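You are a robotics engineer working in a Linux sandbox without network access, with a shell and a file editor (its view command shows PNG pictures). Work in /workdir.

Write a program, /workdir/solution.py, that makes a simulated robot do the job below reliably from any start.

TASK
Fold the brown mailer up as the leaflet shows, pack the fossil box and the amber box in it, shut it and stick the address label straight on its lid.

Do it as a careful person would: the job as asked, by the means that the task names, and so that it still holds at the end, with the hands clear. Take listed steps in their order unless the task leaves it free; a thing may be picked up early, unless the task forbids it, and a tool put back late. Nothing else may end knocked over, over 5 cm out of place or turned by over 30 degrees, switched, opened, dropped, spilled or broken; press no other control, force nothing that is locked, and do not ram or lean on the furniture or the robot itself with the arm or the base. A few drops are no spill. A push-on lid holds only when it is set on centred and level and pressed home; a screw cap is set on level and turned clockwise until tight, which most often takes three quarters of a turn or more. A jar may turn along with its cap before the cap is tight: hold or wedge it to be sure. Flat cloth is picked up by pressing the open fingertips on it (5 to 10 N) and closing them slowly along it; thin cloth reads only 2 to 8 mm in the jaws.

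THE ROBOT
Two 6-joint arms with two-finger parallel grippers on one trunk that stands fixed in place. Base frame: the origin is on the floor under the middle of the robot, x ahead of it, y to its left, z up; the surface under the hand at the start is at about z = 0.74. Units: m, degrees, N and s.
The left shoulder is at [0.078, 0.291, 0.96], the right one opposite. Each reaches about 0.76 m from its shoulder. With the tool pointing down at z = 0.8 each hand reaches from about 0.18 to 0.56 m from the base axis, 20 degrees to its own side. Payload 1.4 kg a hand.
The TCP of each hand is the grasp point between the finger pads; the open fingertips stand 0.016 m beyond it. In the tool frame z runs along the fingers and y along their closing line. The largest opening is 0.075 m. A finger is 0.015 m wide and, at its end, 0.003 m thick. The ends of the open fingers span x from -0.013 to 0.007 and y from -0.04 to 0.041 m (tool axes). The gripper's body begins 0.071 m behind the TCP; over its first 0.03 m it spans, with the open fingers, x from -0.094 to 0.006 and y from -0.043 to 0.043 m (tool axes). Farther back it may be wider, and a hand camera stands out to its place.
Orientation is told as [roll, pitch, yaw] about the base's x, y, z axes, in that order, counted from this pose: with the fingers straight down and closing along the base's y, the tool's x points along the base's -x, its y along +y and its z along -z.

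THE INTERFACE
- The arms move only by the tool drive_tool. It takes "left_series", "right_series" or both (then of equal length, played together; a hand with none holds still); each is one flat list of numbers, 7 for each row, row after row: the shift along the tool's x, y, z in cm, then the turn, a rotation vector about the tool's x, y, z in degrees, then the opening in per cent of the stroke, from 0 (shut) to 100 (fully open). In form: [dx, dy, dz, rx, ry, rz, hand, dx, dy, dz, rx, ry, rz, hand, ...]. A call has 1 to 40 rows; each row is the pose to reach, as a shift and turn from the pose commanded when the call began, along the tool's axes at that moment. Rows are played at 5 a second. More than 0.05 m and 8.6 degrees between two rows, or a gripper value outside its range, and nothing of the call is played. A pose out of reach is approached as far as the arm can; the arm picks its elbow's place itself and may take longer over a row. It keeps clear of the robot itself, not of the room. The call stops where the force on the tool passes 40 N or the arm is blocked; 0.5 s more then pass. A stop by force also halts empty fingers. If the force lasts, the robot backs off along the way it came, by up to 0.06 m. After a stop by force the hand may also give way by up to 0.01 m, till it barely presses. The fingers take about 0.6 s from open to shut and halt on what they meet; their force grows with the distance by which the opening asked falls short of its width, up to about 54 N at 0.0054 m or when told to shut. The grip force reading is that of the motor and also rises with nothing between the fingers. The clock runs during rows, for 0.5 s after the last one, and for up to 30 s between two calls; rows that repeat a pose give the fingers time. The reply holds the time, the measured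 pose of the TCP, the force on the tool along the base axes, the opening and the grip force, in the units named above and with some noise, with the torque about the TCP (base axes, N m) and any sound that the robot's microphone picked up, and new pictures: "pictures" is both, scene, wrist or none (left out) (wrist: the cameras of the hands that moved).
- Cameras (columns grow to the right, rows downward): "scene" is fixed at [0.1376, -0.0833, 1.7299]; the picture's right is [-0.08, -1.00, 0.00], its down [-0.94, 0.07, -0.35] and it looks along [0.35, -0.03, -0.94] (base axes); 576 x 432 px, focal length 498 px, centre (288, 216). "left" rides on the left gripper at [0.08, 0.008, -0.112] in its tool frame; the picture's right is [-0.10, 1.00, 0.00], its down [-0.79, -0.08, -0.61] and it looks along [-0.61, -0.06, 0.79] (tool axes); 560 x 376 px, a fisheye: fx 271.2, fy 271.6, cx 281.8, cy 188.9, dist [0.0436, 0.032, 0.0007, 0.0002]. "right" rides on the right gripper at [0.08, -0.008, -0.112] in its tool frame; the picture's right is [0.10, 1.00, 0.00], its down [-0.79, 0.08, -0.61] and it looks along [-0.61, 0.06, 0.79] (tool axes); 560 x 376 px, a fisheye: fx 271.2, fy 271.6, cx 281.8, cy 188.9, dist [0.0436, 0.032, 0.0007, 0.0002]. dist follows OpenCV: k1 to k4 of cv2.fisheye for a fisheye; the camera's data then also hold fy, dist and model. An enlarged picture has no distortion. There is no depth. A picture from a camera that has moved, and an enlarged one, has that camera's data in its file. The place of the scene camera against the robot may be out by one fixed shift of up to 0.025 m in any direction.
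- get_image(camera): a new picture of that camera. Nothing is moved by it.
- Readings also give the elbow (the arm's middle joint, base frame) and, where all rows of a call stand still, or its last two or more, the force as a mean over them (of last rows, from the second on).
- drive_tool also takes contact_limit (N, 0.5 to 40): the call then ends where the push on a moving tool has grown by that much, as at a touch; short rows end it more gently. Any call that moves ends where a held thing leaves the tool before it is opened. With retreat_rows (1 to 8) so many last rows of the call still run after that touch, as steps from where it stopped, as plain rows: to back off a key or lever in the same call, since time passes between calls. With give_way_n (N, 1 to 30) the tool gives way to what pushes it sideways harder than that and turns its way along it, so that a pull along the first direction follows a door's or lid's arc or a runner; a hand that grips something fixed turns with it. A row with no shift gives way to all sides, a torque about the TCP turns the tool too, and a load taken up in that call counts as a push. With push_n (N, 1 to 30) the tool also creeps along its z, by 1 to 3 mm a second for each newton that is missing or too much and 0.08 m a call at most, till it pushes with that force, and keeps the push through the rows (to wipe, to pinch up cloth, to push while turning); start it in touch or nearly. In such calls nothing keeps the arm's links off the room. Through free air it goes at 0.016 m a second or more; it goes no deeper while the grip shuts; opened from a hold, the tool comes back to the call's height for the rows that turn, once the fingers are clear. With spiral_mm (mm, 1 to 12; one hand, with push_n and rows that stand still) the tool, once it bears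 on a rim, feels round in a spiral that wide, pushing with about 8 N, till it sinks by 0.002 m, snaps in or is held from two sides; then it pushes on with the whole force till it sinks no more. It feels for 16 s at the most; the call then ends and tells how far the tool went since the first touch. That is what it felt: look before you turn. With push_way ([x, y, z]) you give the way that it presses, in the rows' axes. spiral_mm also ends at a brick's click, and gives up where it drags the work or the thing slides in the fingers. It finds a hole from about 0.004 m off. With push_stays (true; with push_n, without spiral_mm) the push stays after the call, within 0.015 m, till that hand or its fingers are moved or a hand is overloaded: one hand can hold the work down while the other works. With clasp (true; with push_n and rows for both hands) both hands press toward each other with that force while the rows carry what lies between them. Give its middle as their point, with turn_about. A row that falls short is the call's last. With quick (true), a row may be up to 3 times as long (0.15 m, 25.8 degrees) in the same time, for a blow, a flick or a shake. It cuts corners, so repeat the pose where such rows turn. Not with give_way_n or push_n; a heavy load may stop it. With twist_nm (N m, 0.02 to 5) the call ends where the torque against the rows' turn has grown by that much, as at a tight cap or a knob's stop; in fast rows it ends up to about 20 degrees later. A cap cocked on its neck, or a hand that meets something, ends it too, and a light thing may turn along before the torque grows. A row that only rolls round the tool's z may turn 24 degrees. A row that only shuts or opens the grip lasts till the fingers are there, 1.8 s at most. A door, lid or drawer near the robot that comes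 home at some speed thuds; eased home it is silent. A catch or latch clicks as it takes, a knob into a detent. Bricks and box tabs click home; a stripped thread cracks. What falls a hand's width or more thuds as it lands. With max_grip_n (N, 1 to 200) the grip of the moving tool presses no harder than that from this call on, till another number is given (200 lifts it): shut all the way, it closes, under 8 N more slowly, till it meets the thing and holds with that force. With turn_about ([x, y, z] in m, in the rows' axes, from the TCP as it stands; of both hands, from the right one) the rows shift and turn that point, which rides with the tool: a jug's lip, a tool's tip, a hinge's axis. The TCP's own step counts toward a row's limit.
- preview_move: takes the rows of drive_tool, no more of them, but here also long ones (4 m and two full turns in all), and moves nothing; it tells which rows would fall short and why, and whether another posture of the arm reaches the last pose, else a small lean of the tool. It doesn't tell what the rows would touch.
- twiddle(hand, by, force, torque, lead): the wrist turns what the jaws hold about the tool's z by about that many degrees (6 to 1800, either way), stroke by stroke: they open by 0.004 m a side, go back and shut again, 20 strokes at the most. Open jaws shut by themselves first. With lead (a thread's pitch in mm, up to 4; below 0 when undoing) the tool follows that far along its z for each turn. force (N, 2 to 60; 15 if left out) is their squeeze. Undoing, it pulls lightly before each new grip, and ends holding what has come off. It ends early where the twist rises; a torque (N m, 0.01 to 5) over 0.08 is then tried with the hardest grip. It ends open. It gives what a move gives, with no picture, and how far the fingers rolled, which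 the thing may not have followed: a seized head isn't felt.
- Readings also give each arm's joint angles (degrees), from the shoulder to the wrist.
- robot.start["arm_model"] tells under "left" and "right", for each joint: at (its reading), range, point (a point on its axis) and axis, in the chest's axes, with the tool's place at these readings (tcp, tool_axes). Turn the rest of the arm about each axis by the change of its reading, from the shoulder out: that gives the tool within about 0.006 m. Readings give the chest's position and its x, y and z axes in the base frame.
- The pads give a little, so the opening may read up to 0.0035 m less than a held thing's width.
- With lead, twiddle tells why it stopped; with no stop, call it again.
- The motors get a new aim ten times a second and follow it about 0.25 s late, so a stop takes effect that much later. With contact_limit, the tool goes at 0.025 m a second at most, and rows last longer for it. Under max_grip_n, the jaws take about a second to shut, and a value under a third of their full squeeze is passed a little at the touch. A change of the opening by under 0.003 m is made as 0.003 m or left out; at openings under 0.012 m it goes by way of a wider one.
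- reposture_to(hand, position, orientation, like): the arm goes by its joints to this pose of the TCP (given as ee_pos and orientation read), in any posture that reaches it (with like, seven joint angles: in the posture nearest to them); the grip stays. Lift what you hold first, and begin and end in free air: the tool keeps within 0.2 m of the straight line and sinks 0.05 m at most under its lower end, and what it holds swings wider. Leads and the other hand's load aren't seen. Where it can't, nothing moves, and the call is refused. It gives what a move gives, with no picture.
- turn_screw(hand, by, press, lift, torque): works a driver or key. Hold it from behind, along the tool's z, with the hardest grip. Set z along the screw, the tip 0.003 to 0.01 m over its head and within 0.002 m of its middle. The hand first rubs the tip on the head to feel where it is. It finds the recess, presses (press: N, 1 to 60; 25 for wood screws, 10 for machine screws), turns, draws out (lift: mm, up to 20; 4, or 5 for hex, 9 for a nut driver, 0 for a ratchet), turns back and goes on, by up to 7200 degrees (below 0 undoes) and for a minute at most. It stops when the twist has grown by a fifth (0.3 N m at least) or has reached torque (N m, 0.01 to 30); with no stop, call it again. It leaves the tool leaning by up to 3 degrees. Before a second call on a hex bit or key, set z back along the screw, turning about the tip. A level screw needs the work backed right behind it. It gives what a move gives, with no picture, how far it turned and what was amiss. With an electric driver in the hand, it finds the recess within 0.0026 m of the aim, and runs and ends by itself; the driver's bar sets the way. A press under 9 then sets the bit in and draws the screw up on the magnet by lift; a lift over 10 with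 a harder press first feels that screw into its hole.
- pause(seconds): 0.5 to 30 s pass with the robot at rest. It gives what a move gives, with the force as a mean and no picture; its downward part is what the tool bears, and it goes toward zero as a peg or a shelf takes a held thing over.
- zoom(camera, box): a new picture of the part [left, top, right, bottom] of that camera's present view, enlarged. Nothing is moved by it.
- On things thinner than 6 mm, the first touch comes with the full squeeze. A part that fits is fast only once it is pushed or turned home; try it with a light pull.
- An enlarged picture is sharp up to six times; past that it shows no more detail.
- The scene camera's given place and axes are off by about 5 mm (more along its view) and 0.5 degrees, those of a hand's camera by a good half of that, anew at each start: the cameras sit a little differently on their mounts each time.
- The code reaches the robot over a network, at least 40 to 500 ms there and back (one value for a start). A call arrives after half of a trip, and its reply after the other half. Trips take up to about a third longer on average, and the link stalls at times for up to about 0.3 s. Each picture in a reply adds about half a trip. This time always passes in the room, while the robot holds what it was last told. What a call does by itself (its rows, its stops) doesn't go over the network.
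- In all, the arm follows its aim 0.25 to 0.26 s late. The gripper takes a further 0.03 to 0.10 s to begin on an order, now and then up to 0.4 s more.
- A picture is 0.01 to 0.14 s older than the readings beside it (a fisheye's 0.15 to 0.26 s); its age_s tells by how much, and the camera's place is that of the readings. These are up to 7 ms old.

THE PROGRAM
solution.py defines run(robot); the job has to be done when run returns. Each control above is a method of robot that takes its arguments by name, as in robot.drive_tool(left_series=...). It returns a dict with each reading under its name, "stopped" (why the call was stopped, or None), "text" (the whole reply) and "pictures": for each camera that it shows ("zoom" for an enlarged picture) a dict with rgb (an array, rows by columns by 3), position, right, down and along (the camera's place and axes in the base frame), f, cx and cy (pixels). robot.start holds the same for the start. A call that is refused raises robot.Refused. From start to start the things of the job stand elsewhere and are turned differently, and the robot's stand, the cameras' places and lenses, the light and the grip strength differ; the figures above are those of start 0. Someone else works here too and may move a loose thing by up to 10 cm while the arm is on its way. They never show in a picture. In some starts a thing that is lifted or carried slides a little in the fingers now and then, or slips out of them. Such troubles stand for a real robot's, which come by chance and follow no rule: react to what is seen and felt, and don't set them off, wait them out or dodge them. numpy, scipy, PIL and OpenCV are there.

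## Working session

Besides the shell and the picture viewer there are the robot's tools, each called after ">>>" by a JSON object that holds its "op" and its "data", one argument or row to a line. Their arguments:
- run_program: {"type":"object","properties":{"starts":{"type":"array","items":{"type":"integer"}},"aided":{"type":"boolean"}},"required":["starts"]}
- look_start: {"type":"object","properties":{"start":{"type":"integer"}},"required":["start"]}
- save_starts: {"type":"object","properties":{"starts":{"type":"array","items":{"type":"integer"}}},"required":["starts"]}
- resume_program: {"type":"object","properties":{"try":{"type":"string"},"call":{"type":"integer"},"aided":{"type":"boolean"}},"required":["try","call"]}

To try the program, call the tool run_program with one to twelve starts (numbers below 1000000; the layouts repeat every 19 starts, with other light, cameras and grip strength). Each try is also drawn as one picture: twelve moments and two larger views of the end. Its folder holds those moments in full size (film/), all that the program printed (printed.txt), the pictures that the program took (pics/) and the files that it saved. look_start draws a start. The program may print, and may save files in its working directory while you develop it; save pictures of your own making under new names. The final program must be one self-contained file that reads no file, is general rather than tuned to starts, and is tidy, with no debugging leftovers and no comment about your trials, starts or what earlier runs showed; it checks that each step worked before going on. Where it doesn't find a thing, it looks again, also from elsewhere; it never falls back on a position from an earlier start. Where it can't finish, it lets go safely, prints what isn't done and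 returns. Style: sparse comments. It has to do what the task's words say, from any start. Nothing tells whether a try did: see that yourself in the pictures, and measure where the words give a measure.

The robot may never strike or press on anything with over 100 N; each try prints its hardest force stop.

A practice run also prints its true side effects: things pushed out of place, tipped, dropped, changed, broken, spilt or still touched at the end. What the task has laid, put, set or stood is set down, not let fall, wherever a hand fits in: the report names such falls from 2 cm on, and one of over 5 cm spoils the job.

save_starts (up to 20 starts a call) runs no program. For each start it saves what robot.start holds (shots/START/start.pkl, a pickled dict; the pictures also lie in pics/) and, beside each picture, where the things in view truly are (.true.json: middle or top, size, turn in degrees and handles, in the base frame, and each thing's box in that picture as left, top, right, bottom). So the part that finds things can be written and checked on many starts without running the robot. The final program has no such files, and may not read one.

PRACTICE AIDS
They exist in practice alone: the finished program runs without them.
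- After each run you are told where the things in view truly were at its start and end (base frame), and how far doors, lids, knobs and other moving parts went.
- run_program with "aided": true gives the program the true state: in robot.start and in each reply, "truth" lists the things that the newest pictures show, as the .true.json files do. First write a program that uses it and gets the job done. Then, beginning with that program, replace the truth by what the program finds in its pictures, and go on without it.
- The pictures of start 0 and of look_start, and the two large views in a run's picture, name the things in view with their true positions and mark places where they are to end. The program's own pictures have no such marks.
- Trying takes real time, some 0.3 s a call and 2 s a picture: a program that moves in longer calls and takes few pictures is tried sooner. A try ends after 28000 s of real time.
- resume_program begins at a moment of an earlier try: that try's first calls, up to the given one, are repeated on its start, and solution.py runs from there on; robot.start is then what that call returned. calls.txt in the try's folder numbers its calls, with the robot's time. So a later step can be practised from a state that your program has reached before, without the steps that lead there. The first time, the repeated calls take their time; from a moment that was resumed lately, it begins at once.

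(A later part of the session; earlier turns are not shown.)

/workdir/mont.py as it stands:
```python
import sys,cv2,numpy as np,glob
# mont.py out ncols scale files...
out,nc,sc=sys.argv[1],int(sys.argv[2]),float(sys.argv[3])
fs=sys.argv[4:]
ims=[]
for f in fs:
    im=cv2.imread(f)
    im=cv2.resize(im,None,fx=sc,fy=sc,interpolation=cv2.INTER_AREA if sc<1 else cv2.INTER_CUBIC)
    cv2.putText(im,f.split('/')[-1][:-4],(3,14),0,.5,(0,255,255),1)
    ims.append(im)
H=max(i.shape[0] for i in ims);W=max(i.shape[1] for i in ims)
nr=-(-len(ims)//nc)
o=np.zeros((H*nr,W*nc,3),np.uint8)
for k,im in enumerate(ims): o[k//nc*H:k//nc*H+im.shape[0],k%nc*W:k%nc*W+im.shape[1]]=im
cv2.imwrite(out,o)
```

```bash
cd /workdir && cat core.py
```

```text
'# The robot'
LEFT,RIGHT=1,-1;HAND={LEFT:'left',RIGHT:'right'}
DOWN=np.diag([-1.,1,-1]);JI=[0,1,3,4,5,6]
STIFF=np.array([80,80,80,10,10,10.])
FLEX=rad([.06,.05,.07,.5,.3,.2]);PLAY=rad([-.19,-.05,-.05,0,-.1,-.1]);QMID=np.array([0,.7,1.5,.7,1.57,0])
ARM_SIGMA=np.r_[rad([1.8]*6),rad([.8]*6),FLEX*.7,rad([.3,.25,.25,.4,.35,.35]),[.7]*3,[1.]*3]
SCENE,CREASES,THING,STATES=slice(3,9),slice(69,85),85,88;ARM={LEFT:9,RIGHT:39}
class Trouble(Exception):
    """A move or a look went wrong."""
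class Kin:
    """One arm's kinematics, without its third joint, which stays at zero."""
    def __init__(s,m):
        chest=np.array([0,0,960.])
        s.at=rad(m['at'])[JI]; s.lim=rad(m['range'])[JI]
        s.pt=np.array(m['point'])[JI]*1000+chest; s.ax=unit(np.array(m['axis'])[JI])
        U,_,V=np.linalg.svd(np.array(m['tool_axes']).T); s.T=frame(U@V,np.array(m['tcp'])*1000+chest)
    def fk(s,q):
        R=np.eye(3);t=np.zeros(3);P=[];A=[]
        for pt,ax,Ri in zip(s.pt,s.ax,Rv(s.ax*(q-s.at)[:,None])):
            P.append(R@pt+t);A.append(R@ax);t=t+R@(pt-Ri@pt);R=R@Ri
        return frame(R,t)@s.T,np.array(P),np.array(A)
    def solve(s,T):
        """Joint angles for tool poses, in closed form."""
        T0,pt,ax=s.fk(rad([0,0,90,0,90,0]));centre=np.array([pt[4,0],*pt[5,1:]]);upper,fore=(pt[2:4]-pt[1:3])[:,::2]@[1,1j]
        w=T[...,:3,:3]@app(inv(T0),centre)+T[...,:3,3]-pt[0];heading=np.arctan2(w[...,1],w[...,0])
        x,z=(Rv(-UP*heading.reshape(-1,1)).reshape(T[...,:3,:3].shape)@T[...,:3,k,None] for k in(0,2));x,z=x[...,0],z[...,0]
        pitch=np.arctan2(-z[...,2],z[...,0]);down=np.stack([-np.sin(pitch),0*pitch,-np.cos(pitch)],-1)
        d=np.hypot(w[...,0],w[...,1])+1j*w[...,2]-(pt[1]-pt[0])[::2]@[1,1j]-(centre[0]-pt[3,0])*np.exp(-1j*pitch)
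        bend=np.arccos(np.clip((abs(d)**2-abs(upper)**2-abs(fore)**2)/2/abs(upper*fore),-1,1))
        q2=np.angle(upper/d*(1+abs(fore/upper)*np.exp(-1j*bend)));q3=bend-np.angle(upper/fore)
        return np.stack([heading*ax[0,2],q2,q3+np.pi/2,pitch-q2-q3,np.pi/2+np.arcsin(np.clip(z[...,1],-1,1))*ax[4,2],np.arctan2(dot(np.cross(down,x),z),dot(down,x))[...,0]*ax[5,0]],-1)
    def room(s,q):
        """Roughly how many mm the tool is from a joint's limit or the arm's full stretch."""
        return np.minimum(3*np.degrees(np.minimum(q-s.lim[:,0],s.lim[:,1]-q).min(-1)),510*(.995-np.cos(q[...,2]/2-rad(7))))
    def within(s,q,margin):
        """Keeps angles off the joints' limits, and the arm off its full stretch."""
        q=q+max(rad(28+margin)-q[2],0)*np.array([0,-.5,1,-.5,0,0]);return np.clip(q,s.lim[:,0]+rad(margin),s.lim[:,1]-rad(margin))
    def ik(s,T,q=None):
        q=s.solve(T) if q is None else q.copy()
        for _ in range(15):
            T0,P,A=s.fk(q);J=np.vstack([np.cross(A,T0[:3,3]-P).T,A.T*200])
            e=np.r_[T[:3,3]-T0[:3,3],rv(T[:3,:3]@T0[:3,:3].T)*200]
            if np.abs(e).max()<.01:break
            d=np.linalg.solve(J.T@J+10*np.eye(6),J.T@e);q=s.within(q+d*min(1,.4/np.abs(d).max()),-4)
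        return q,norm(e)<15
    def loads(s,q,p,F):
        """The joint torques of the arm's weight, and of a force at a point."""
        T,P,A=s.fk(q);g=np.zeros(6)
        for m,c,k in((1.2,(P[1]+P[2])/2,2),(1,(P[2]+P[3])/2,3),(.45,P[3]*.3+P[4]*.7,4),(.4,P[5],5),(.7,app(T,[-40,0,-90]),6)):
            g[:k]-=np.cross(A[:k],c-P[:k])[:,2]*m*.0098
        return g,np.cross(A,p-P)@F/1000
def tipoff(g,side): return np.array([-2,side*g/2,16.])
class P:
    """A fingertip's place (side 0: between both), the tool's rotation, the opening and the force."""
    def __init__(s,p,R,g=0,side=0,F=(0,0,0)): s.p=np.array(p,float);s.R=R;s.g=g;s.side=side;s.F=np.array(F,float)
    def T(s): return frame(s.R,s.p-s.R@tipoff(s.g,s.side))
    def moved(s,M): return P(app(M,s.p),M[:3,:3]@s.R,s.g,s.side,M[:3,:3]@s.F)
    def on(s,side): return s.but(p=app(s.T(),tipoff(s.g,side)),side=side)
    def at(s,T): return s.but(p=app(T,tipoff(s.g,s.side)),R=T[:3,:3])
    def to(s,o,t): return P(s.p+(o.p-s.p)*t,s.R@Rv(rv(s.R.T@o.R)*t),s.g+(o.g-s.g)*t,o.side,s.F+(o.F-s.F)*t)
    def but(s,d=0,**k): return P(**{**vars(s),'p':s.p+d,**k})
    def slack(s): return s.but(F=(0,0,0))
def W(h,p,o,g=0,side=0,F=(0,0,0)):
    """A pose of the left hand with o = yaw, pitch and roll, mirrored for the right one."""
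    m=np.array([1,h,1]);return P(m*p,Rz(h*o[0])@Rx(h*o[2])@Ry(-o[1])@DOWN,g,h*side,m*F)
def screws(A,Pt,C): return np.vstack([(np.cross(A,C[:3,3]-Pt)@C[:3,:3]).T,(A@C[:3,:3]).T*200])
def shifts(A,C): return np.vstack([(A@C[:3,:3]).T,np.zeros((3,len(A)))])
class Arm:
    """One soft arm: where its tool truly is, and what to command for a wanted pose and force."""
    def __init__(s,h,start,x):
        s.name=HAND[h];s.K=Kin(start['arm_model'][s.name]);s.x=x;s.dir=np.zeros(6);s.tau=np.zeros(6);s.read(start)
        s.goal=P([0,0,0],DOWN,min(s.w,75));s.cmd=s.Tr;s.here();s.lag=np.tile(rad([.28,.85,.65,.55,.45,.45]),(2,1))
        s.mount=inv(s.Tr)@Cam(start['pictures'][s.name]).T;s.mount[:3,3]=80,8*h,-112
    def read(s,r):
        s.Tr=frame(Rot.from_euler('xyz',r[s.name+'_orientation'],degrees=True).as_matrix()@DOWN,np.array(r[s.name+'_ee_pos'])*1000)
        s.w=r[s.name+'_gripper_width']*1000;s.q=s.K.ik(s.Tr,rad(r[s.name+'_joint angles'])[JI])[0]
    def slip(s,q):
        """True minus read joint angles, their derivative by the calibration, and the force's torques."""
        g,t=s.K.loads(q,s.goal.p,s.goal.F);B=np.hstack([np.diag(v) for v in(np.ones(6),q-QMID,g-t,np.ones(6))])
        return B@s.x[:24]+FLEX*(g-t)+PLAY*s.dir,B,t
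    def pose(s): return s.K.fk(s.q+s.slip(s.q)[0])
    def here(s): s.qt=s.q+s.slip(s.q)[0];s.goal=s.goal.at(s.pose()[0])
    def force(s):
        T,Pt,A=s.pose();p=s.goal.at(T).p;J=np.cross(A,p-Pt)
        return s.goal.F+np.linalg.solve(J.T@(J/STIFF[:,None])/1000,s.goal.p-p)
    def camera(s):
        """The hand camera's pose, and its derivative by the calibration."""
        T,Pt,A=s.pose();tip=frame(p=[0,0,16]);C=T@tip@twist(s.x[24:])@inv(tip)@s.mount;R=T[:3,:3]
        return C,np.c_[screws(A,Pt,C)@s.slip(s.q)[1],shifts(R.T,C),screws(R.T,app(T,[0,0,16]),C)/200]
    def aim(s,w):
        """The pose to command, and the wanted pose with no more force than the arm can strain for."""
        q,ok=s.K.ik(w.T(),s.qt);s.goal=w;t=s.slip(q)[2];strain=norm(s.K.fk(q+t/STIFF)[0][:3,3]-w.T()[:3,3])
        if not ok:raise Trouble(f'{w.p.round()} is out of reach for the {s.name} arm')
        if strain>111:return s.aim(w.but(F=w.F*108/strain))
        s.dir=np.clip(s.dir+(q-s.qt+.15*(t-s.tau)/STIFF)/rad(.1),-1,1);s.qt=q;s.tau=t
        d,_,t=s.slip(q-s.slip(q)[0]);s.qd=q-d
        return s.K.fk(s.K.within(s.qd+s.dir*np.where(s.dir>0,*s.lag)+t/STIFF,.5))[0],w
def named(h,**ang): return {(k if k in PANELS else k+'LR'[h<0]):a for k,a in ang.items()}
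def listed(path): return path if isinstance(path,list) else[path]
def shortened(last,rows):
    """Splits the rows that step farther than the robot allows."""
    out={h:[] for h in rows}
    for row in zip(*rows.values()):
        steps=[inv(last[h])@T for h,(T,_) in zip(rows,row)];n=int(max(max(norm(D[:3,3])/48,norm(rv(D[:3,:3]))/rad(8.3)) for D in steps))+1
        for h,D,(T,w) in zip(rows,steps,row):out[h]+=[(last[h]@frame(Rv(rv(D[:3,:3])*t),D[:3,3]*t),w) for t in np.arange(1,n+1)/n];last[h]=T
    return out
def numbers(start,rows):
    """Rows in the form that drive_tool takes."""
    steps=[(inv(start)@T,w.g) for T,w in rows]
    return [float(v) for D,g in steps for v in(*D[:3,3]/10,*np.degrees(rv(D[:3,:3])),np.clip(g/.75,0,100))]
def row_count(v,w,step):
    """How many rows it takes from one pose to the next."""
    turn=np.degrees(norm(rv(v.R.T@w.R)));shift=norm(w.T()[:3,3]-v.T()[:3,3])
    return int(np.ceil(max(1,norm(w.p-v.p)/step,turn/5.5,norm(w.F-v.F)/2.5,shift/32)))
class Rig:
    """The robot, with one Kalman filter for the mailer, a thing in view and the cameras' and arms' errors."""
    def __init__(s,robot):
        s.r=robot;s.x=np.zeros(STATES);s.P=np.diag(np.r_[1,1,1,[14]*3,[1.7]*3,ARM_SIGMA,ARM_SIGMA,[.3]*16,1,1,1]**2)
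        s.A={h:Arm(h,robot.start,s.x[k:k+30]) for h,k in ARM.items()};s.eye=Cam(robot.start['pictures']['scene'])
        s.fixed=set();s.holding={};s.carrying=set();s.clicks=0;s.obstacles=[];s.put_back=None;s.edge=0;s.foot=TABLE;s.places={};s.reserved=[];s.skew=0
        s.parked={h:parking(h,a.K,s.eye.T[:3,3]) for h,a in s.A.items()}
    @property
    def M(s): return frame(Rv(UP*s.x[2]),[*s.x[:2],TABLE])
    @property
    def ang(s): return dict(zip(HINGES,s.x[CREASES]))
    def angle(s,h,name): return s.ang[name if name in PANELS else name+'LR'[h<0]]
    def place(s,thing): return frame(Rv(UP*s.x[THING+2]),[*s.x[THING:THING+2],s.foot]) if thing else s.M
    def scene(s): return s.eye.T@twist(s.x[SCENE])
    def now(s,h): return s.A[h].goal.moved(inv(s.M))
    def tip(s,h): a=s.A[h];return app(inv(s.M)@a.pose()[0],tipoff(a.w,a.goal.side))
    def error(s,h): return s.tip(h)-s.now(h).p
    def force(s,h): return s.M[:3,:3].T@s.A[h].force()
    def wait(s,seconds): s.r.pause(seconds=seconds)
    def assume(s,k,values,sd):
        k=k+np.arange(len(values));s.x[k]=values;s.P[k]=0;s.P[:,k]=0;s.P[k,k]=np.square(sd)
    def expect(s,sd,h=LEFT,**ang):
        for name,a in named(h,**ang).items():s.assume(CREASES.start+HINGES.index(name),[a],sd)
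    def fix(s,h=LEFT,**ang): s.expect(.05,h,**ang);s.fixed=s.fixed|set(named(h,**ang))
    def expect_thing(s,x,y,yaw,foot): s.assume(THING,[x,y,yaw],[6,6,.1]);s.foot=foot
    def distance(s,places): return norm((places-s.x[:3])*[1,1,120],axis=-1)
    def doubt(s,mm): s.P[:3,:3]+=np.diag([mm,mm,mm/100])**2
    def fit(s,cam,C,Jc,loose,thing,sway=5):
        """Updates the filter from a picture of the mailer or a thing; returns the share of outline found."""
        O=s.place(thing);k=THING if thing else 0;n=7 if thing else 22;J=np.zeros((n,STATES));y0=np.zeros(n);extra=np.r_[5,5,5,sway,sway,5,np.zeros(n-6)]**2
        J[:6]=Jc;J[:6,k:k+2]=shifts(np.eye(3)[:2],C);J[:6,k+2:k+3]=screws(UP[None],O[:3,3],C)
        if not thing:
            free=np.array([name not in s.fixed for name in HINGES]);J[6:,CREASES]=np.eye(16);y0[6:]=s.x[CREASES];extra[6:]=2*free-.2;s.P[CREASES,CREASES]+=np.diag(free*.3)
        spread=lambda:J@s.P@J.T+np.eye(n)*.25;S=spread()+np.diag(extra)
        y,H,hits,share=fit_thing(cam,inv(C)@O,y0,S,thing) if thing else fit_mailer(cam,inv(C)@O,y0,S)
        if hits<15 or share<.27:return 0
        pull=(H+inv(S))@(y-y0)
        for i in range(8):
            S=spread();dy=np.linalg.solve(H+inv(S),pull)
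            if dy[:6]@inv(S[:6,:6])@dy[:6]<9:break
            s.P+=np.diag(loose**2)*1.6**i
        S=spread();dy=np.linalg.solve(H+inv(S),pull);G=s.P@J.T@inv(S);s.x+=G@dy;s.P-=G@(S-inv(H+inv(S)))@G.T;s.P=(s.P+s.P.T)/2
        return share
    def picture(s,camera): return Cam(s.r.get_image(camera=camera)['pictures'][camera])
    def look(s,h,thing=None):
        k=ARM[h];C,Ja=s.A[h].camera();J=np.zeros((6,STATES));J[:,k:k+30]=-Ja;loose=np.zeros(STATES);loose[k:k+30]=ARM_SIGMA*np.repeat([.05,.1,.2,.7,.3],6)
        return s.fit(s.picture(HAND[h]),C,J,loose,thing)
    def survey(s,thing=None):
        """Measures the mailer or a thing in an enlarged scene picture."""
        half=np.array([4,3])*(16.25 if thing else 32.5);middle=app(inv(s.scene())@s.place(thing),(0,0,0) if thing else(40,0,30))
        u=np.clip(s.eye.px(middle),half,s.eye.rgb.shape[1::-1]-half);cam=Cam(s.r.zoom(camera='scene',box=np.r_[u-half,u+half].tolist())['pictures']['zoom'])
        C=s.scene()@inv(s.eye.T)@cam.T;J=np.zeros((6,STATES));loose=np.zeros(STATES);k=THING if thing else 0;loose[k:k+3]=1.5,1.5,rad(.7);axes=s.eye.T[:3,:3].T
        J[:,SCENE]=-np.hstack([shifts(axes,C),screws(axes,s.eye.T[:3,3],C)/200]);return s.fit(cam,C,J,loose,thing,1.5 if s.holding else 5)
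    def check_mount(s,h):
        """Corrects the hand camera's place by where it sees the fingers."""
        a=s.A[h];place,error,score=camera_place(Cam(s.r.zoom(camera=a.name,box=[175,70,390,285])['pictures']['zoom']),a.mount,a.w)
        if error<1.5 and score>.25:a.mount[:3,3]=place
    def anchor(s,h):
        """Makes the commanded pose a known one again."""
        a=s.A[h];a.cmd=a.Tr;orientation=Rot.from_matrix(a.Tr[:3,:3]@DOWN).as_euler('xyz',degrees=True)
        with suppress(s.r.Refused):a.read(s.r.reposture_to(hand=a.name,position=(a.Tr[:3,3]/1000).tolist(),orientation=orientation.tolist(),like=np.degrees(np.insert(a.q,2,0)).tolist()))
    def play(s,rows,**options):
        """Drives rows of (commanded pose, wanted pose) for each hand, and goes on after harmless stops."""
        stops=0
        while all(rows.values()):
            rows=shortened({h:s.A[h].cmd for h in rows},rows)
            series={HAND[h]+'_series':numbers(s.A[h].cmd,R[:40]) for h,R in rows.items()}
            reply=s.r.drive_tool(**series,**options);text=reply['text'];s.clicks+=''.join(re.findall('heard:.*',text)).count('click')
            stop=re.search(r'stopped in row (\d+) \((\w+) hand',text);by_holder=bool(stop) and stop[2]+'_series' not in series
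            harmless=bool(stop) and stops<4 and(by_holder or 'left the tool' in text);n=int(stop[1]) if harmless else 40
            for a in s.A.values():a.read(reply)
            for h,R in rows.items():s.A[h].cmd,s.A[h].goal=R[:n][-1];rows[h]=R[n-harmless:]
            if reply['stopped'] or 'out of reach' in text:
                held={h:s.now(h) for h in s.holding if h not in rows};stops+=1
                for h,a in s.A.items():s.anchor(h);a.goal=a.goal.slack();a.here()
                for h,w in held.items():s.bear(h,w.but(F=w.F*(1-.12*by_holder)),s.holding[h])
                if not harmless:raise Trouble(reply['stopped'] or 'a hand could not get to its pose')
    def go(s,paths,step=30,hold=0,free=0,**options):
        """Moves hands through poses in the mailer's frame; free: they end in the air, showing their lag."""
        paths={h:[w.moved(s.M) for w in listed(path)] for h,path in paths.items()};legs=list(zip(*paths.values()));rows={h:[] for h in paths}
        for k,leg in enumerate(legs):
            pairs=[((rows[h][-1] if k else s.A[h].goal).on(w.side),w) for h,w in zip(paths,leg)]
            n=max(row_count(v,w,step) for v,w in pairs)
            last=k==len(legs)-1;times=np.r_[1:n,[n-.35,n-.1] if last and step>10 else[],[n]*(1+hold*last)]/n
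            for h,(v,w) in zip(paths,pairs):rows[h]+=[v.to(w,t) for t in times]
        for h in paths:
            a=s.A[h];k=ARM[h]+18+np.arange(6);keep=np.exp(-norm(a.K.solve(rows[h][-1].T())-a.qt)/.6)
            s.x[k]*=keep;s.P[k]*=keep;s.P[:,k]*=keep;s.P[k,k]+=ARM_SIGMA[18:24]**2*(1-keep**2)
        try:
            plans={h:copy(s.A[h]) for h in paths};rows={h:[plans[h].aim(w) for w in R] for h,R in rows.items()}
            s.play(rows,**options)
            for h,plan in plans.items():a=s.A[h];a.dir,a.qt,a.qd,a.tau=plan.dir,plan.qt,plan.qd,plan.tau
        except(Trouble,s.r.Refused) as error:
            for h in paths:s.holding.pop(h,None);s.A[h].qt=s.A[h].K.solve(s.A[h].goal.T())
            raise Trouble(str(error)) from None
        for h in paths:
            a=s.A[h]
            if free and norm(s.error(h))>17:raise Trouble(f'something is in the way of the {a.name} hand')
            behind=np.array([a.dir==1,a.dir==-1])*(a.qd-a.q)*a.dir;a.lag=np.clip(a.lag+behind*free,rad(-.2),rad(1.2))
    def move(s,h,path,**options): s.go({h:path},**options)
    def bear(s,h,w,where,**options):
        """Lets a hand hold the mailer down, with less force if the robot stops at that much."""
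        try:s.move(h,w,**options)
        except Trouble:s.move(h,w.but(F=w.F*.8),**options)
        s.holding[h]=where
    def arc(s,h,path):
        """Leads up to a path from above, along a line that is straight in the joints."""
        K=s.A[h].K;path=listed(path);start=s.now(h).slack().but(UP*4);up,over=(w.but(UP*max(130-w.p[2],5)) for w in(start,path[0]))
        joints=lambda w,margin:K.within(K.ik(w.moved(s.M).T())[0],margin);pose=lambda w,q:w.at(inv(s.M)@K.fk(q)[0]);s.holding.pop(h,None)
        q0,q1=joints(up,6),joints(over,6);return [pose(start,joints(start,-3))]+[pose(over if t else up,q0+(q1-q0)*t) for t in np.arange(7)/6]+path
    def swing(s,h,path,**options): s.go({h:s.arc(h,path)},**options)
    def aside(s,*hands):
        out={h:s.parked[h].moved(inv(s.M)).but(g=0 if h in s.carrying else 40) for h in hands or HAND}
        paths={h:s.arc(h,w) for h,w in out.items() if norm(s.now(h).p-w.p)>20}
        if paths:s.go(paths)
        for h in paths:
            if norm(s.tip(h)-out[h].p)>16:s.anchor(h)
    def insist(s,h,least=0):
        """Adds the level force that the fingertip lacks to get to its place."""
        w=s.now(h);ahead=unit(w.F*[1,1,0]);more=(s.force(h)-w.F)*[1,1,0];more+=ahead*max(least-more@ahead,0)
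        s.move(h,w.but(F=w.F+more*2.5/max(norm(more),2.5)),hold=2)
    def check_pinch(s,h,least=1,most=6):
        if not least<s.A[h].w<most:raise Trouble(f'the fingers hold {s.A[h].w:.1f} mm')
class Rehearsal(Rig):
    """Notes the poses that steps would go through, and moves nothing."""
    def __init__(s,b):
        vars(s).update(vars(b),x=b.x.copy(),P=b.P.copy(),A={h:copy(a) for h,a in b.A.items()},holding=dict(b.holding),carrying=set())
        s.poses={h:[b.now(h)]*(h in b.holding) for h in HAND}
    def go(s,paths,**options):
        for h,path in paths.items():s.poses[h]+=listed(path);s.A[h].goal=s.poses[h][-1].moved(s.M)
    def arc(s,h,path): s.holding.pop(h,None);return path
    def tip(s,h): return s.now(h).p
    def force(s,h): return s.now(h).F
    def look(s,*_): return 1
    def survey(s,*_): return 0
    wait=aside=check_pinch=insist=survey
'# Room to move'
def ring(x,y,z): return densify([(*p,z) for p in((x[0],y[0]),(x[1],y[0]),(x[1],y[1]),(x[0],y[1]),(x[0],y[0]))],22)
HULL=np.vstack([ring((-94,6),(-43,43),z) for z in(-55,-101)]+[ring((-80,-8),(-36,36),z) for z in(-135,-170)]+[ring((72,98),(-22,22),z) for z in(-100,-128)]+[[(x,y,z) for x,z in((-95,-40),(-60,-28),(4,-25)) for y in(-25,25)]])
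def block(O,x,y,z): return inv(O@frame(p=np.mean([x,y,z],1))),np.ptp([x,y,z],axis=1)/2
TRUNK=[block(np.eye(4),(-300,175),(-600,600),(0,860))]+[block(np.eye(4),(-300,190),(h*200,h*400),(0,930)) for h in HAND]
OPEN_MAILER=[block(np.eye(4),*size) for size in(((-56,56),(-88,88),(0,64)),((44,66),(-123,123),(0,145)),((40,70),(-76,76),(0,218)))]
def parking(h,K,eye):
    """A pose to wait in, in which the arm hides little of the table from the scene camera."""
    rays=unit(np.array(list(product(range(260,600,30),range(-420,421,40),(TABLE,TABLE+80))))-eye)
    def hidden(w):
        limbs=densify(K.fk(K.solve(w.T()))[1][1:],30);body=np.vstack([limbs,app(w.T(),HULL)])-eye
        radius=np.r_[[55]*len(limbs),[20]*len(HULL)];along=np.maximum(rays@body.T,0);return((body**2).sum(1)-along**2<radius**2).any(1).mean()
    poses=[W(h,p,(yaw,pitch,0)) for p,yaw,pitch in(((200,560,950),30,15),((30,570,950),60,15),((390,410,1080),20,45),((400,290,1080),0,45))]
    return min(poses,key=lambda w:hidden(w)+.04*poses.index(w))
def gap(points,blocks):
    """The least distance of some points from any of these blocks, below 0 inside."""
    points=np.moveaxis(points,-1,0).astype('f4',order='C');least=np.inf
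    for O,half in blocks:
        x,y,z=(abs(np.tensordot(row[:3],points,1)+row[3])-size for row,size in zip(O[:3].astype('f4'),half.astype('f4')))
        least=np.minimum(least,np.maximum(np.maximum(x,y),z).min(-1))
    return least
def ease(b,h,path,blocks=()):
    """The least of a hand's clearance and its joints' room in these poses, 36 mm at most."""
    K=b.A[h].K;T=np.array([w.moved(b.M).T() for w in path]);points=np.vstack([app(t,HULL) for t in T])
    return min(K.room(K.solve(T)).min(),gap(points,[*TRUNK,*blocks]),points[:,2].min()-TABLE,36)
def frames(places): return np.array([frame(Rv(UP*yaw),[x,y,TABLE]) for x,y,yaw in places])
def carried(points,M): return points@M[:,:3,:3].transpose(0,2,1)+M[:,None,:3,3]
def thinned(cloud): return cloud[np.unique(np.round(cloud/12),axis=0,return_index=True)[1]]
def rim(b): return np.vstack([app(T,densify([(*p,0) for p in PANELS[n][3]],20)) for n,T in fold(b.ang).items()])
def comfort(b,steps,places):
    """The ease of some steps at each of these places of the mailer, counting what stands around it."""
    trial=Rehearsal(b)
    for step in steps:step(trial)
    M=frames(places);cloud=[rim(b)*[1,.95,1]];worst=np.minimum(places[:,0]-b.edge-70,36)
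    for h,poses in trial.poses.items():
        if poses:K=b.A[h].K;worst=np.minimum(worst,K.room(K.solve(M[:,None]@np.array([w.T() for w in poses]))).min(1))
        cloud+=[app(w.T(),HULL) for w in poses]+[[w.on(side).p for side in HAND] for w in poses]
    cloud=thinned(np.vstack(cloud));cloud=cloud[(cloud[:,2]<210)&(norm(cloud[:,:2],axis=1)>110)]
    for i in filter(len,np.array_split(np.flatnonzero(worst>-20),20)):
        gaps=[worst[i],gap(carried(cloud,M[i]),b.obstacles)+12,gap(carried(cloud[cloud[:,2]>20],M[i]),TRUNK)]
        if b.reserved:gaps.append(gap(carried(thinned(np.vstack(b.reserved)),inv(M[i])),OPEN_MAILER))
        worst[i]=np.min(gaps,0)
    return np.maximum(worst,-30)
def route(b,goal):
    """Frames from the mailer's place to a goal, on a line that is bowed to keep it off its neighbours."""
    t=np.linspace(0,1,7)[:,None];outline=rim(b);way=lambda bow:frames(b.x[:3]+(goal-b.x[:3])*t+np.sin(np.pi*t)*bow*[1,1,1/120])
    bows=np.array(list(product((0,-20,20),(0,-15,15,-30,30),(0,-15,15))))*min(b.distance(goal)/100,1)
    worth=lambda bow:min(gap(carried(outline,way(bow)[1:-1]),b.obstacles).min(),6)-norm(bow)/10;return way(max(bows,key=worth))
def best_place(b,steps,later=()):
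    """The worth of the best place of the mailer for some steps, and that place."""
    grid=np.stack(np.meshgrid(range(258,472,12),range(-140,161,20),rad(range(-42,43,6)),indexing='ij'),-1);places=grid.reshape(-1,3)
    worth=np.minimum(comfort(b,steps,places),27);around=uniform_filter(worth.reshape(grid.shape[:3]),3,mode='constant').ravel()
    worth=(worth+np.minimum(around,worth))/2-b.distance(places)/50;top=np.argsort(-worth)[:150]
    if later:worth[top]+=.4*np.minimum(comfort(b,later,places[top]),24)
    k=top[worth[top].argmax()];return worth[k],places[k]
```

```bash
cd /workdir && cat dev.py mk.py lg.sh; cat tmp/of.py; sed -n 395,440p runs/116_start3049/calls.txt | tr '\n' ';'
```

```text
# development harness (not part of the final program)
import pickle,base64,traceback,sys,time
np.set_printoptions(precision=1,suppress=True,linewidth=200)
TRUE_NAMES={'front wall':'front','back wall':'back','lid':'lid','tuck flap':'tuck',**{f'{a} {b}':c+a[0].upper() for a in('left','right') for b,c in(('front ear','earF'),('back ear','earB'),('lid wing','wing'),('outer wall','outer'),('wall top','top'),('inner wall','inner'))}}
class Dev:log=open('log.txt','w');now={};stage=0;seen={};R=[0,0];pics=();n=0;clock=0;until=None;split=False;ck=None
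def LOG(*a):print(*a,file=Dev.log,flush=True)
class Counted:
    def __init__(s,r): s.r_=r;s.start=r.start;s.Refused=r.Refused
    def __getattr__(s,k):
        def f(**a):
            if Dev.n>=Dev.stop:Dev.stop=9999;raise KeyError('stop')
            try:out=getattr(s.r_,k)(**a)
            except s.Refused as e:LOG('   REFUSED',str(e)[:200]);raise
            Dev.n+=1;Dev.clock=out.get('clock',Dev.clock);t=out.get('truth')
            if t and out.get('pictures'):
                Dev.now={x['name']:x for x in(t['things'] if isinstance(t,dict) else t)}
                for name,x in Dev.now.items():
                    if 'centre' in x and 'mailer' not in name and Dev.stage<(9 if name==LABEL else 6):
                        c=np.array(x['centre'])*1000;old=Dev.seen.setdefault(name,c)
                        if norm(c-old)>3:LOG('*',Dev.n,'MOVED',name,(c-old).round());Dev.seen[name]=c
            if 'left_force' in out:Dev.R=[round(norm(out[k+'_force'])) for k in('left','right')]
            ex=[l for l in out['text'].split('\n') if k=='drive_tool' and not l.startswith(('left_','right_','clock','chest','left joints','right joints','truth','stops so far'))]
            if ex:LOG('   TEXT',str(ex)[:230])
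            return out
        return f
def truths():return {TRUE_NAMES[k[13:]]:x['now'] for k,x in Dev.now.items() if k[13:] in TRUE_NAMES and 'now' in x}
def caller():
    f=sys._getframe(2);o=[]
    while f and len(o)<2:
        n=f.f_code.co_name
        if n not in('go','move','swing','go','<lambda>','sight','look','survey','attempt','_attempt','<dictcomp>'):o.append(n)
        f=f.f_back
    return '<'.join(o)
def angles(b,all=True):
    t=truths();return ' '.join(f"{k}={a:.0f}"+(f'({t[k]:.0f})' if k in t else '') for k,a in b.ang.items() if max(abs(a),abs(t.get(k,0)))>3 and(k not in b.fixed or abs(a-t.get(k,a))>3))
_ci=Cam.__init__
def _init(s,c):_ci(s,c);s.raw=c
Cam.__init__=_init
_go,_fit,_fm,_ft,_attempt,_best=Rig.go,Rig.fit,fit_mailer,fit_thing,attempt,best_place
def go(s,paths,**k):
    who=caller();pic=any(re.search(p,who) for p in Dev.pics) and not who.startswith('aside')
    if pic and Dev.split and len(paths)==1 and len(listed(*paths.values()))>3 and not sys._getframe(1).f_code.co_name=='swing':
        for w in listed(*paths.values()):go(s,{h:w for h in paths},**k)
        return
    _go(s,paths,**k,**({'pictures':'both'} if pic else{}))
    for h in paths if not who.startswith('aside') else():
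        w=s.now(h);LOG('  ',Dev.n,who,HAND[h][0],w.p.round(),'err',s.tip(h)-w.p,'F',s.force(h),'w',round(s.A[h].w,1),*(['R',*Dev.R] if max(Dev.R)>26 else[]),*([f'{k}={v:.0f}' for k,v in truths().items() if abs(v)>3 and k not in s.fixed] if pic else[]))
def dumped(f):
    def g(cam,C0,y0,S,*name):
        out=f(cam,C0,y0,S,*name);Dev.hits=out[2:];pickle.dump((cam.raw,C0,y0,S,out[0],name[0] if name else truths()),open(f'fit_{Dev.n:03d}.pkl','wb'));return out
    return g
def fit(s,cam,C,J,loose,thing,*a):
    h=LEFT if J[:,9:39].any() else RIGHT if J[:,39:69].any() else 0;old=s.tip(h) if h else 0;share=_fit(s,cam,C,J,loose,thing,*a);m=Dev.now.get(thing or 'brown mailer');k=THING if thing else 0
    est=np.r_[s.x[k:k+2],np.degrees(s.x[k+2])];err=m and est-[*np.array(m['centre'][:2])*1000,m['yaw']+90]
    LOG(' L',Dev.n,HAND.get(h,'scene'),'FAILED'*(not share),'%d/%.2f'%Dev.hits,thing or '',est.round(),'err',err if m else '-',*(['tip',s.tip(h)-old] if h else[]),'' if thing else angles(s));return share
def attempt(b,what,step,done=lambda:True,tries=3):
    def loud():
        save(b)
        try:step()
        except Trouble as t:LOG('* TROUBLE',Dev.n,what,':',t,[f.name for f in traceback.extract_tb(t.__traceback__)][1:-1]);raise
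    def said():
        ok=done();LOG('*',Dev.n,what,'ok' if ok else 'NOT OK',np.r_[b.x[:2],np.degrees(b.x[2])].round(),angles(b));return ok
    return _attempt(b,what,loud,said,tries)
def best_place(b,steps,later=()):
    t=time.time();w,p=_best(b,steps,later);LOG(' plan',getattr(steps[0],'func',steps[0]).__name__,getattr(steps[0],'keywords',''),b.x[:3]*[1,1,57.3],round(w),(p*[1,1,57.3]).round(),comfort(b,steps,np.array([b.x[:3],p])),round(time.time()-t,1));return w,p
Rig.go,Rig.fit,fit_mailer,fit_thing=go,fit,dumped(_fm),dumped(_ft)
def save(b):
    d={n:v for n,v in vars(b).items() if n not in('r','A','eye')};d['put_back']=b.put_back and vars(b.put_back);d['parked']={h:vars(w) for h,w in b.parked.items()};d['A']={h:{n:vars(v) if n in('goal','K') else v for n,v in vars(a).items()} for h,a in b.A.items()}
    d['eye']={n:v for n,v in vars(b.eye).items() if n not in('rgb','feat','raw')};d['at']=Dev.clock,Dev.n;pickle.dump(d,open(f'at_{Dev.n}.pkl','wb'))
def rest(b,first=0,until=None):
    for k in range(first,until or len(STAGES)):Dev.stage=k;save(b);LOG('* STAGE',k,'call',Dev.n,'t',Dev.clock,STAGES[k][0]);STAGES[k][1](b)
    save(b)
def restore(robot,d):
    mk=lambda c,v:(lambda o:(vars(o).update(v),o)[1])(c.__new__(c));b=mk(Rig,{'carrying':set(),**d});b.put_back=d.get('put_back') and mk(P,d['put_back']);b.parked={h:mk(P,w) for h,w in d['parked'].items()};b.r=robot;b.eye=mk(Cam,d['eye']);b.eye.rgb=np.zeros((432,576,3));b.A={h:mk(Arm,v) for h,v in d['A'].items()}
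    for h,k in ARM.items():a=b.A[h];a.K=mk(Kin,a.K);a.goal=mk(P,a.goal);a.x=b.x[k:k+30]
    return b
def run(robot):
    robot=Counted(robot)
    try:
        clock,ck,code=min(Dev.jobs,key=lambda j:abs(j[0]-robot.start['clock']))
        if ck:b=restore(robot,pickle.loads(base64.b64decode(ck)));Dev.clock,Dev.n=b.at
        else:b=Rig(robot)
        exec(code,{**globals(),'b':b});save(b);LOG('* ALL DONE',Dev.n,Dev.clock)
    except Exception as e:LOG('* END',Dev.n,repr(e)[:200],[(f.name,f.lineno) for f in traceback.extract_tb(e.__traceback__)][-4:])
    robot.get_image(camera='scene');LOG('* truth',' '.join(f'{k}={v:.0f}' for k,v in truths().items() if abs(v)>3))
# mk.py [-p regex] [-s] [-x extra.py] [-n stopcall] 'code' | 'RUN:call:code' ...
import sys,base64,pickle,re
a=sys.argv[1:];pics=[];split=0;extra='';stop=9999;jobs=[]
while a:
    x=a.pop(0)
    if x=='-p':pics.append(a.pop(0))
    elif x=='-s':split=1
    elif x=='-n':stop=int(a.pop(0))
    elif x=='-x':extra=open(a.pop(0)).read()
    elif re.match(r'\d+_\w+:\d+:',x):
        d,n,code=x.split(':',2);d=d.replace('_','_start') if re.fullmatch(r'\d+_\d+',d) else d;raw=open(f'runs/{d}/at_{n}.pkl','rb').read()
        jobs.append((pickle.loads(raw)['at'][0],base64.b64encode(raw).decode(),code));print(d,n)
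    else:jobs.append((0,None,x))
open('solution.py','w').write(''.join(open(f).read() for f in('vis.py','core.py','job.py','dev.py'))+extra+f'\nDev.pics={pics};Dev.split={split};Dev.stop={stop};Dev.jobs={jobs}\n')
compile(open('solution.py').read(),'s','exec')
# lg.sh RUN FROM TO
awk -v a=$2 -v b=$3 '{n=($1=="L"||$1=="*")?$2:$1} n+0==n{k=n} k>=a&&k<=b' runs/$1/log.txt | cut -c1-${4:-170} | sed 's/  */ /g;s/\. / /g;s/\.\]/]/g'
import json
exec(open('tmp/L2.py').read())
def pic(f):
    c=json.load(open(f+'.json'));c['rgb']=cv2.imread(f+'.png')[...,::-1].copy();return Cam(c)
def ofit(f,place,ang,sd,cs=(12,12,12,8,8,8),n=2):
    cam=pic(f);C0=inv(cam.T)@frames([(place[0],place[1],rad(place[2]))])[0]
    y0=np.r_[np.zeros(6),[ang.get(k,0) for k in HINGES]];S=np.diag(np.r_[cs,[sd.get(k,2) for k in HINGES]]**2.)
    y,H,hits,share=fit_mailer(cam,C0,y0,S);o=Outline(cam,C0,y)
    print(f.split('/')[-1],hits,round(share,2),round(o.score(2),1),y[:6],{k:round(a) for k,a in zip(HINGES,y[6:]) if k in sd})
    im=cam.rgb[...,::-1].copy();im=cv2.resize(im,None,fx=2,fy=2,interpolation=cv2.INTER_CUBIC)
    for u in o.uv:cv2.circle(im,tuple(int(v) for v in u*2+1),1,(0,255,0),-1)
    return im
if __name__=='__main__':
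    A=dict(front=90,back=86,earFR=80,earBR=87,earBL=-8,lid=3,wingR=5);sd=dict(topR=8,outerR=3,innerR=3,back=4,earFR=4,earBR=4);ims=[]
    for f in('257_zoom','256_right','260_right','270_zoom','275_right','304_right'):
        for top in(15,0):
            im=ofit('runs/103_start1032/pics/'+f,(471,65,-23),{**A,'topR':top},sd,(8,8,8,3,3,3) if 'zoom' in f else (9,9,9,8,8,8))
            if f in('270_zoom','275_right'):ims.append(im[200:700,500:1100] if 'zoom' in f else im[0:500,300:900])
    cv2.imwrite('tmp/a.png',np.vstack([np.hstack(ims[:2]),np.hstack(ims[2:])]))
    A=dict(front=89.5,back=89.5,lid=60,tuck=74,wingL=90,wingR=90,**{k+s:v for k,v in dict(outer=89.6,top=82,inner=98,earF=90,earB=90).items() for s in 'LR'})
    for f,pl in(('503_zoom',(375,-10,26)),('515_zoom',(370,-13,33)),('539_zoom',(366,-17,42))):ofit('runs/103_start1018/pics/'+f,pl,A,dict(lid=10,tuck=15),(14,14,10,3,3,12))
395 1088.6 s zoom;396 1096.2 s drive_tool;397 1096.5 s get_image;398 1099.2 s drive_tool;399 1101.3 s drive_tool;400 1104.2 s drive_tool;401 1104.5 s zoom;402 1113.8 s drive_tool;403 1116.3 s drive_tool;404 1116.5 s get_image;405 1118.9 s drive_tool;406 1123.4 s drive_tool;407 1125.1 s drive_tool;408 1150.8 s pause;409 1153.3 s drive_tool;410 1155.4 s drive_tool;411 1155.6 s get_image;412 1163.2 s drive_tool;413 1163.4 s zoom;414 1167.0 s drive_tool;415 1169.5 s drive_tool;416 1176.0 s drive_tool;417 1183.6 s drive_tool;418 1183.8 s get_image;419 1186.6 s drive_tool;420 1188.7 s drive_tool;421 1191.8 s drive_tool;422 1192.0 s zoom;423 1200.1 s drive_tool;424 1200.3 s get_image;425 1202.6 s drive_tool;426 1206.8 s drive_tool;427 1208.5 s drive_tool;428 1234.2 s pause;429 1236.7 s drive_tool;430 1238.9 s drive_tool;431 1239.1 s get_image;432 1244.8 s drive_tool;433 1245.0 s zoom;434 1248.2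 s drive_tool;435 1251.7 s drive_tool;436 1254.6 s drive_tool;437 1254.8 s zoom;438 1255.5 s get_image;439 1257.4 s drive_tool;440 1263.5 s drive_tool;
```

```bash
cd /workdir && P=runs/116_start3049/pics && ls runs/116_start3049/film && python3 mont.py tmp/a.png 2 1.4 $P/453_right.png $P/474_left.png $P/472_zoom.png $P/484_zoom.png; cat $P/474_left.json; cat tmp/L2.py; cat tmp/chk.py
```

```text
00_0s.png
01_30s.png
02_79s.png
03_135s.png
04_223s.png
05_404s.png
06_575s.png
07_828s.png
08_1001s.png
09_1234s.png
10_1376s.png
11_1477s.png
{"position": [0.3459, 0.3063, 0.9903], "right": [-0.0666, 0.7216, -0.6891], "down": [0.3646, 0.6605, 0.6564], "along": [0.9288, -0.2076, -0.307], "f": 271.2, "cx": 281.8, "cy": 188.9, "fy": 271.6, "dist": [0.0436, 0.032, 0.0007, 0.0002], "model": "fisheye", "age_s": 0.202}import pickle,glob,sys
exec(''.join(open('/workdir/'+f).read() for f in('vis.py','core.py','job.py')))
np.set_printoptions(precision=1,suppress=True,linewidth=200)
def load(run,n):
    d=pickle.load(open(f'/workdir/runs/{run}/at_{n}.pkl','rb'));mk=lambda c,v:(lambda o:(vars(o).update(v),o)[1])(c.__new__(c));b=mk(Rig,d);b.put_back=d.get('put_back') and mk(P,d['put_back']);b.r=None;vars(b).setdefault('reserved',[]);vars(b).setdefault('carrying',set());b.parked={h:mk(P,w) if isinstance(w,dict) else w for h,w in vars(b).get('parked',{}).items()};vars(b).setdefault('places',{});b.eye=mk(Cam,d['eye']);b.A={h:mk(Arm,v) for h,v in d['A'].items()}
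    for h,k in ARM.items():a=b.A[h];a.K=mk(Kin,a.K);a.goal=mk(P,a.goal);a.x=b.x[k:k+30]
    return b
# chk.py RUN: per try, the last hand picture with both boxes, and the last enlarged scene picture
import glob,sys,cv2,numpy as np
tiles=[]
for d in sorted(d for a in sys.argv[1:] for d in glob.glob(f'runs/{a}*')):
    best=None;top=0;L=sorted(glob.glob(d+'/pics/*_left.png')+glob.glob(d+'/pics/*_right.png'),key=lambda f:int(f.split('/')[-1].split('_')[0]))
    seen=[]
    for f in L[len(L)//2:]:
        im=cv2.imread(f);h=cv2.cvtColor(im,cv2.COLOR_BGR2HSV).astype(int);blue=(abs(h[...,0]-112)<12)&(h[...,1]>130)&(h[...,2]>25);orange=(abs(h[...,0]-10)<5)&(h[...,1]>205)&(h[...,2]>45)
        orange&=cv2.dilate(blue.astype('u1'),np.ones((41,41)))>0;blue&=cv2.dilate(orange.astype('u1'),np.ones((41,41)))>0;seen.append((min(blue.sum(),orange.sum()),f,blue|orange))
    _,f,m=max(seen[-22:-7],key=lambda s:s[0]);im=cv2.imread(f);y,x=np.median(np.argwhere(m),0).astype(int);x=np.clip(x,130,430);y=np.clip(y,110,266)
    a=cv2.resize(im[y-110:y+110,x-130:x+130],(213,180));a=(255*(a/255)**.7).astype('u1')
    z=sorted(glob.glob(d+'/pics/*_zoom.png'),key=lambda f:int(f.split('/')[-1].split('_')[0]))[-1];z=cv2.imread(z);H,W=z.shape[:2];b=cv2.resize(z[H//6:H*5//6,W//5:W*4//5],(213,180),interpolation=cv2.INTER_AREA)
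    t=np.hstack([a,b]);cv2.putText(t,d.split('start')[1]+' #'+f.split('/')[-1][:3],(3,14),0,.5,(0,255,255),1);tiles.append(t)
tiles+=[0*tiles[0]]*(-len(tiles)%3);cv2.imwrite('tmp/a.png',np.vstack([np.hstack(tiles[i:i+3]) for i in range(0,len(tiles),3)]))
```

View /workdir/tmp/a.png

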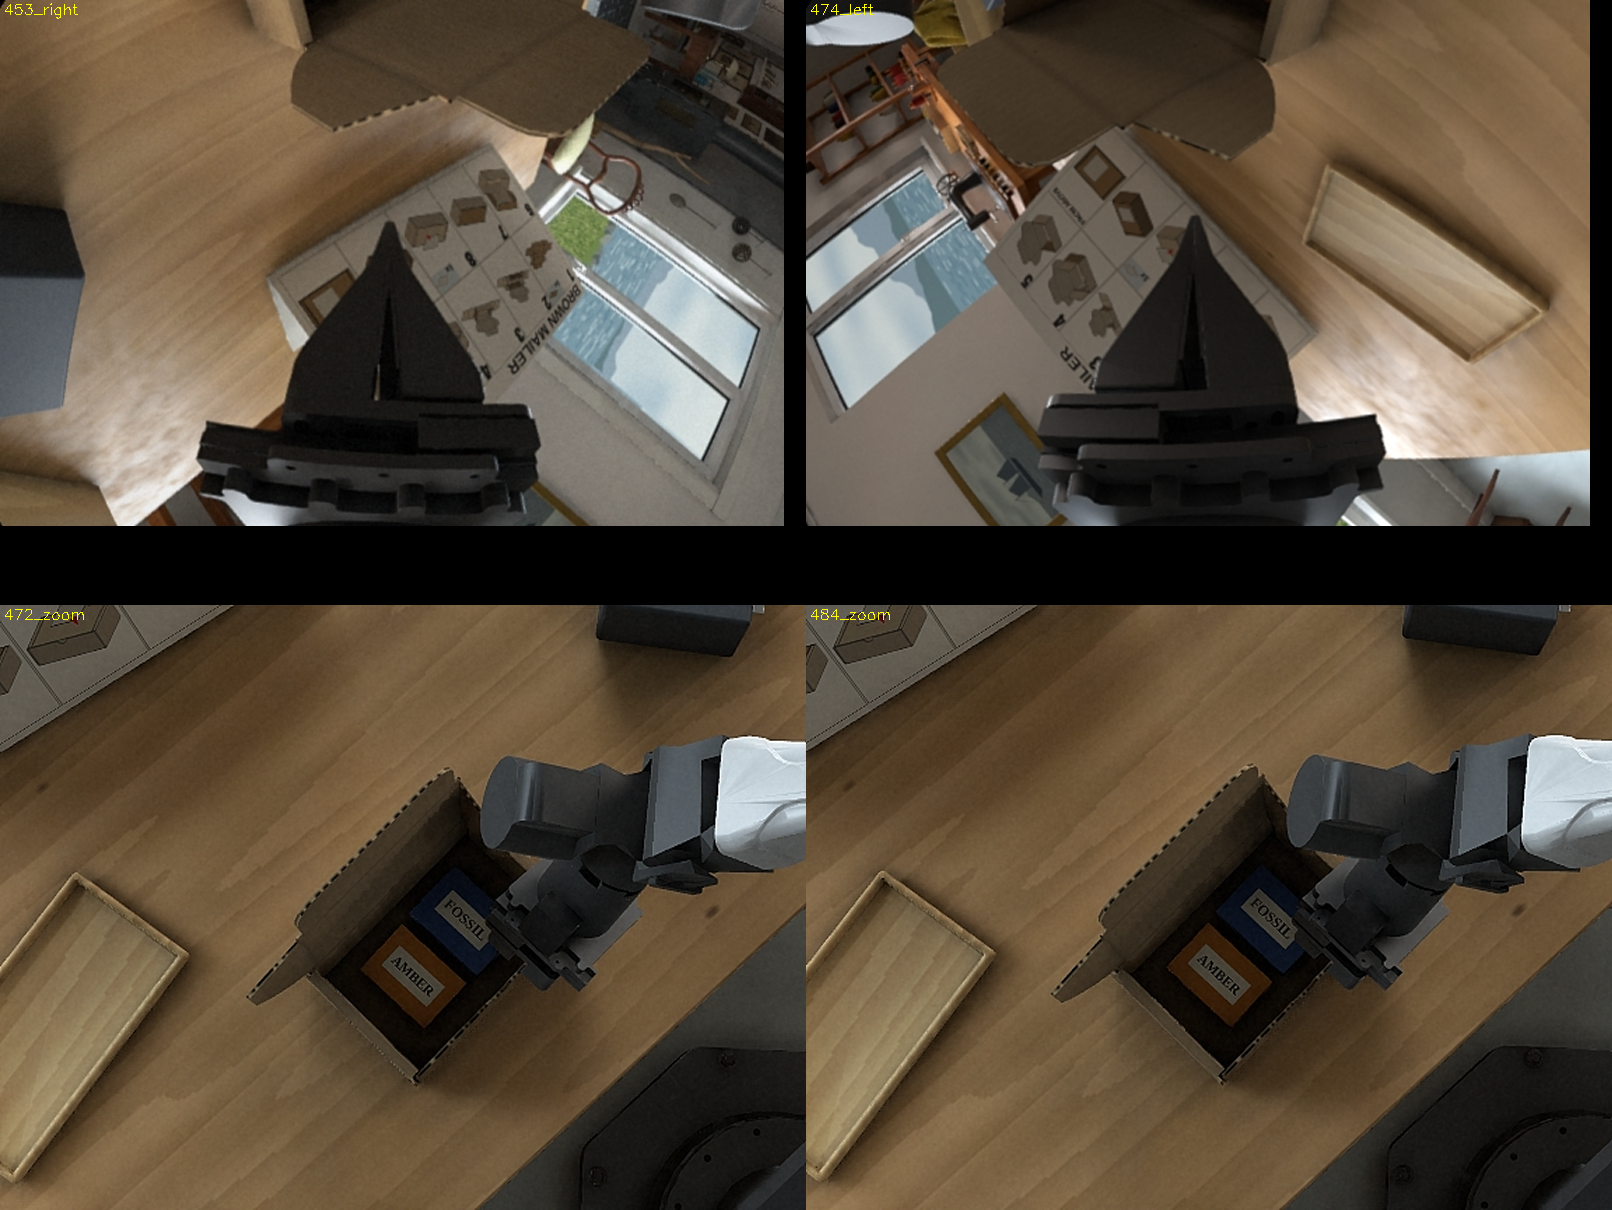

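View /workdir/runs/116_start3049/film/09_1234s.png

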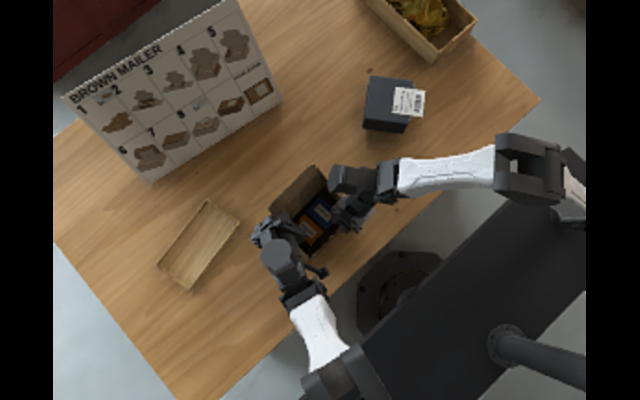

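```bash
cd /workdir && ls runs | tail -60 | tr '\n' ' '; grep -h "fold_wing\|wing" runs/11[0-4]*/log.txt | grep -i "turn_ear\|insist\|folding" | head -40 | cut -c1-170; nproc
```

```text
105_start2019 105_start2020 105_start2021 105_start2022 105_start2023 105_start2024 105_start2025 106_start2023 107_start2023 108_start2023 109_start2023 110_start2023 111_start2023 112_start2026 112_start2027 112_start2028 112_start2029 112_start2030 112_start2031 112_start2032 112_start2034 112_start2039 112_start2041 112_start2042 112_start2061 113_start2014 113_start2015 113_start2016 113_start2028 113_start2032 113_start2061 114_start2014 114_start2015 114_start2018 114_start2020 114_start2022 114_start2028 114_start2061 115_start3009 115_start3010 115_start3011 115_start3012 115_start3013 115_start3014 115_start3015 115_start3016 115_start3017 115_start3018 115_start3019 115_start3020 116_start3021 116_start3022 116_start3023 116_start3024 116_start3025 116_start3026 116_start3027 116_start3044 116_start3046 116_start3049 2
```

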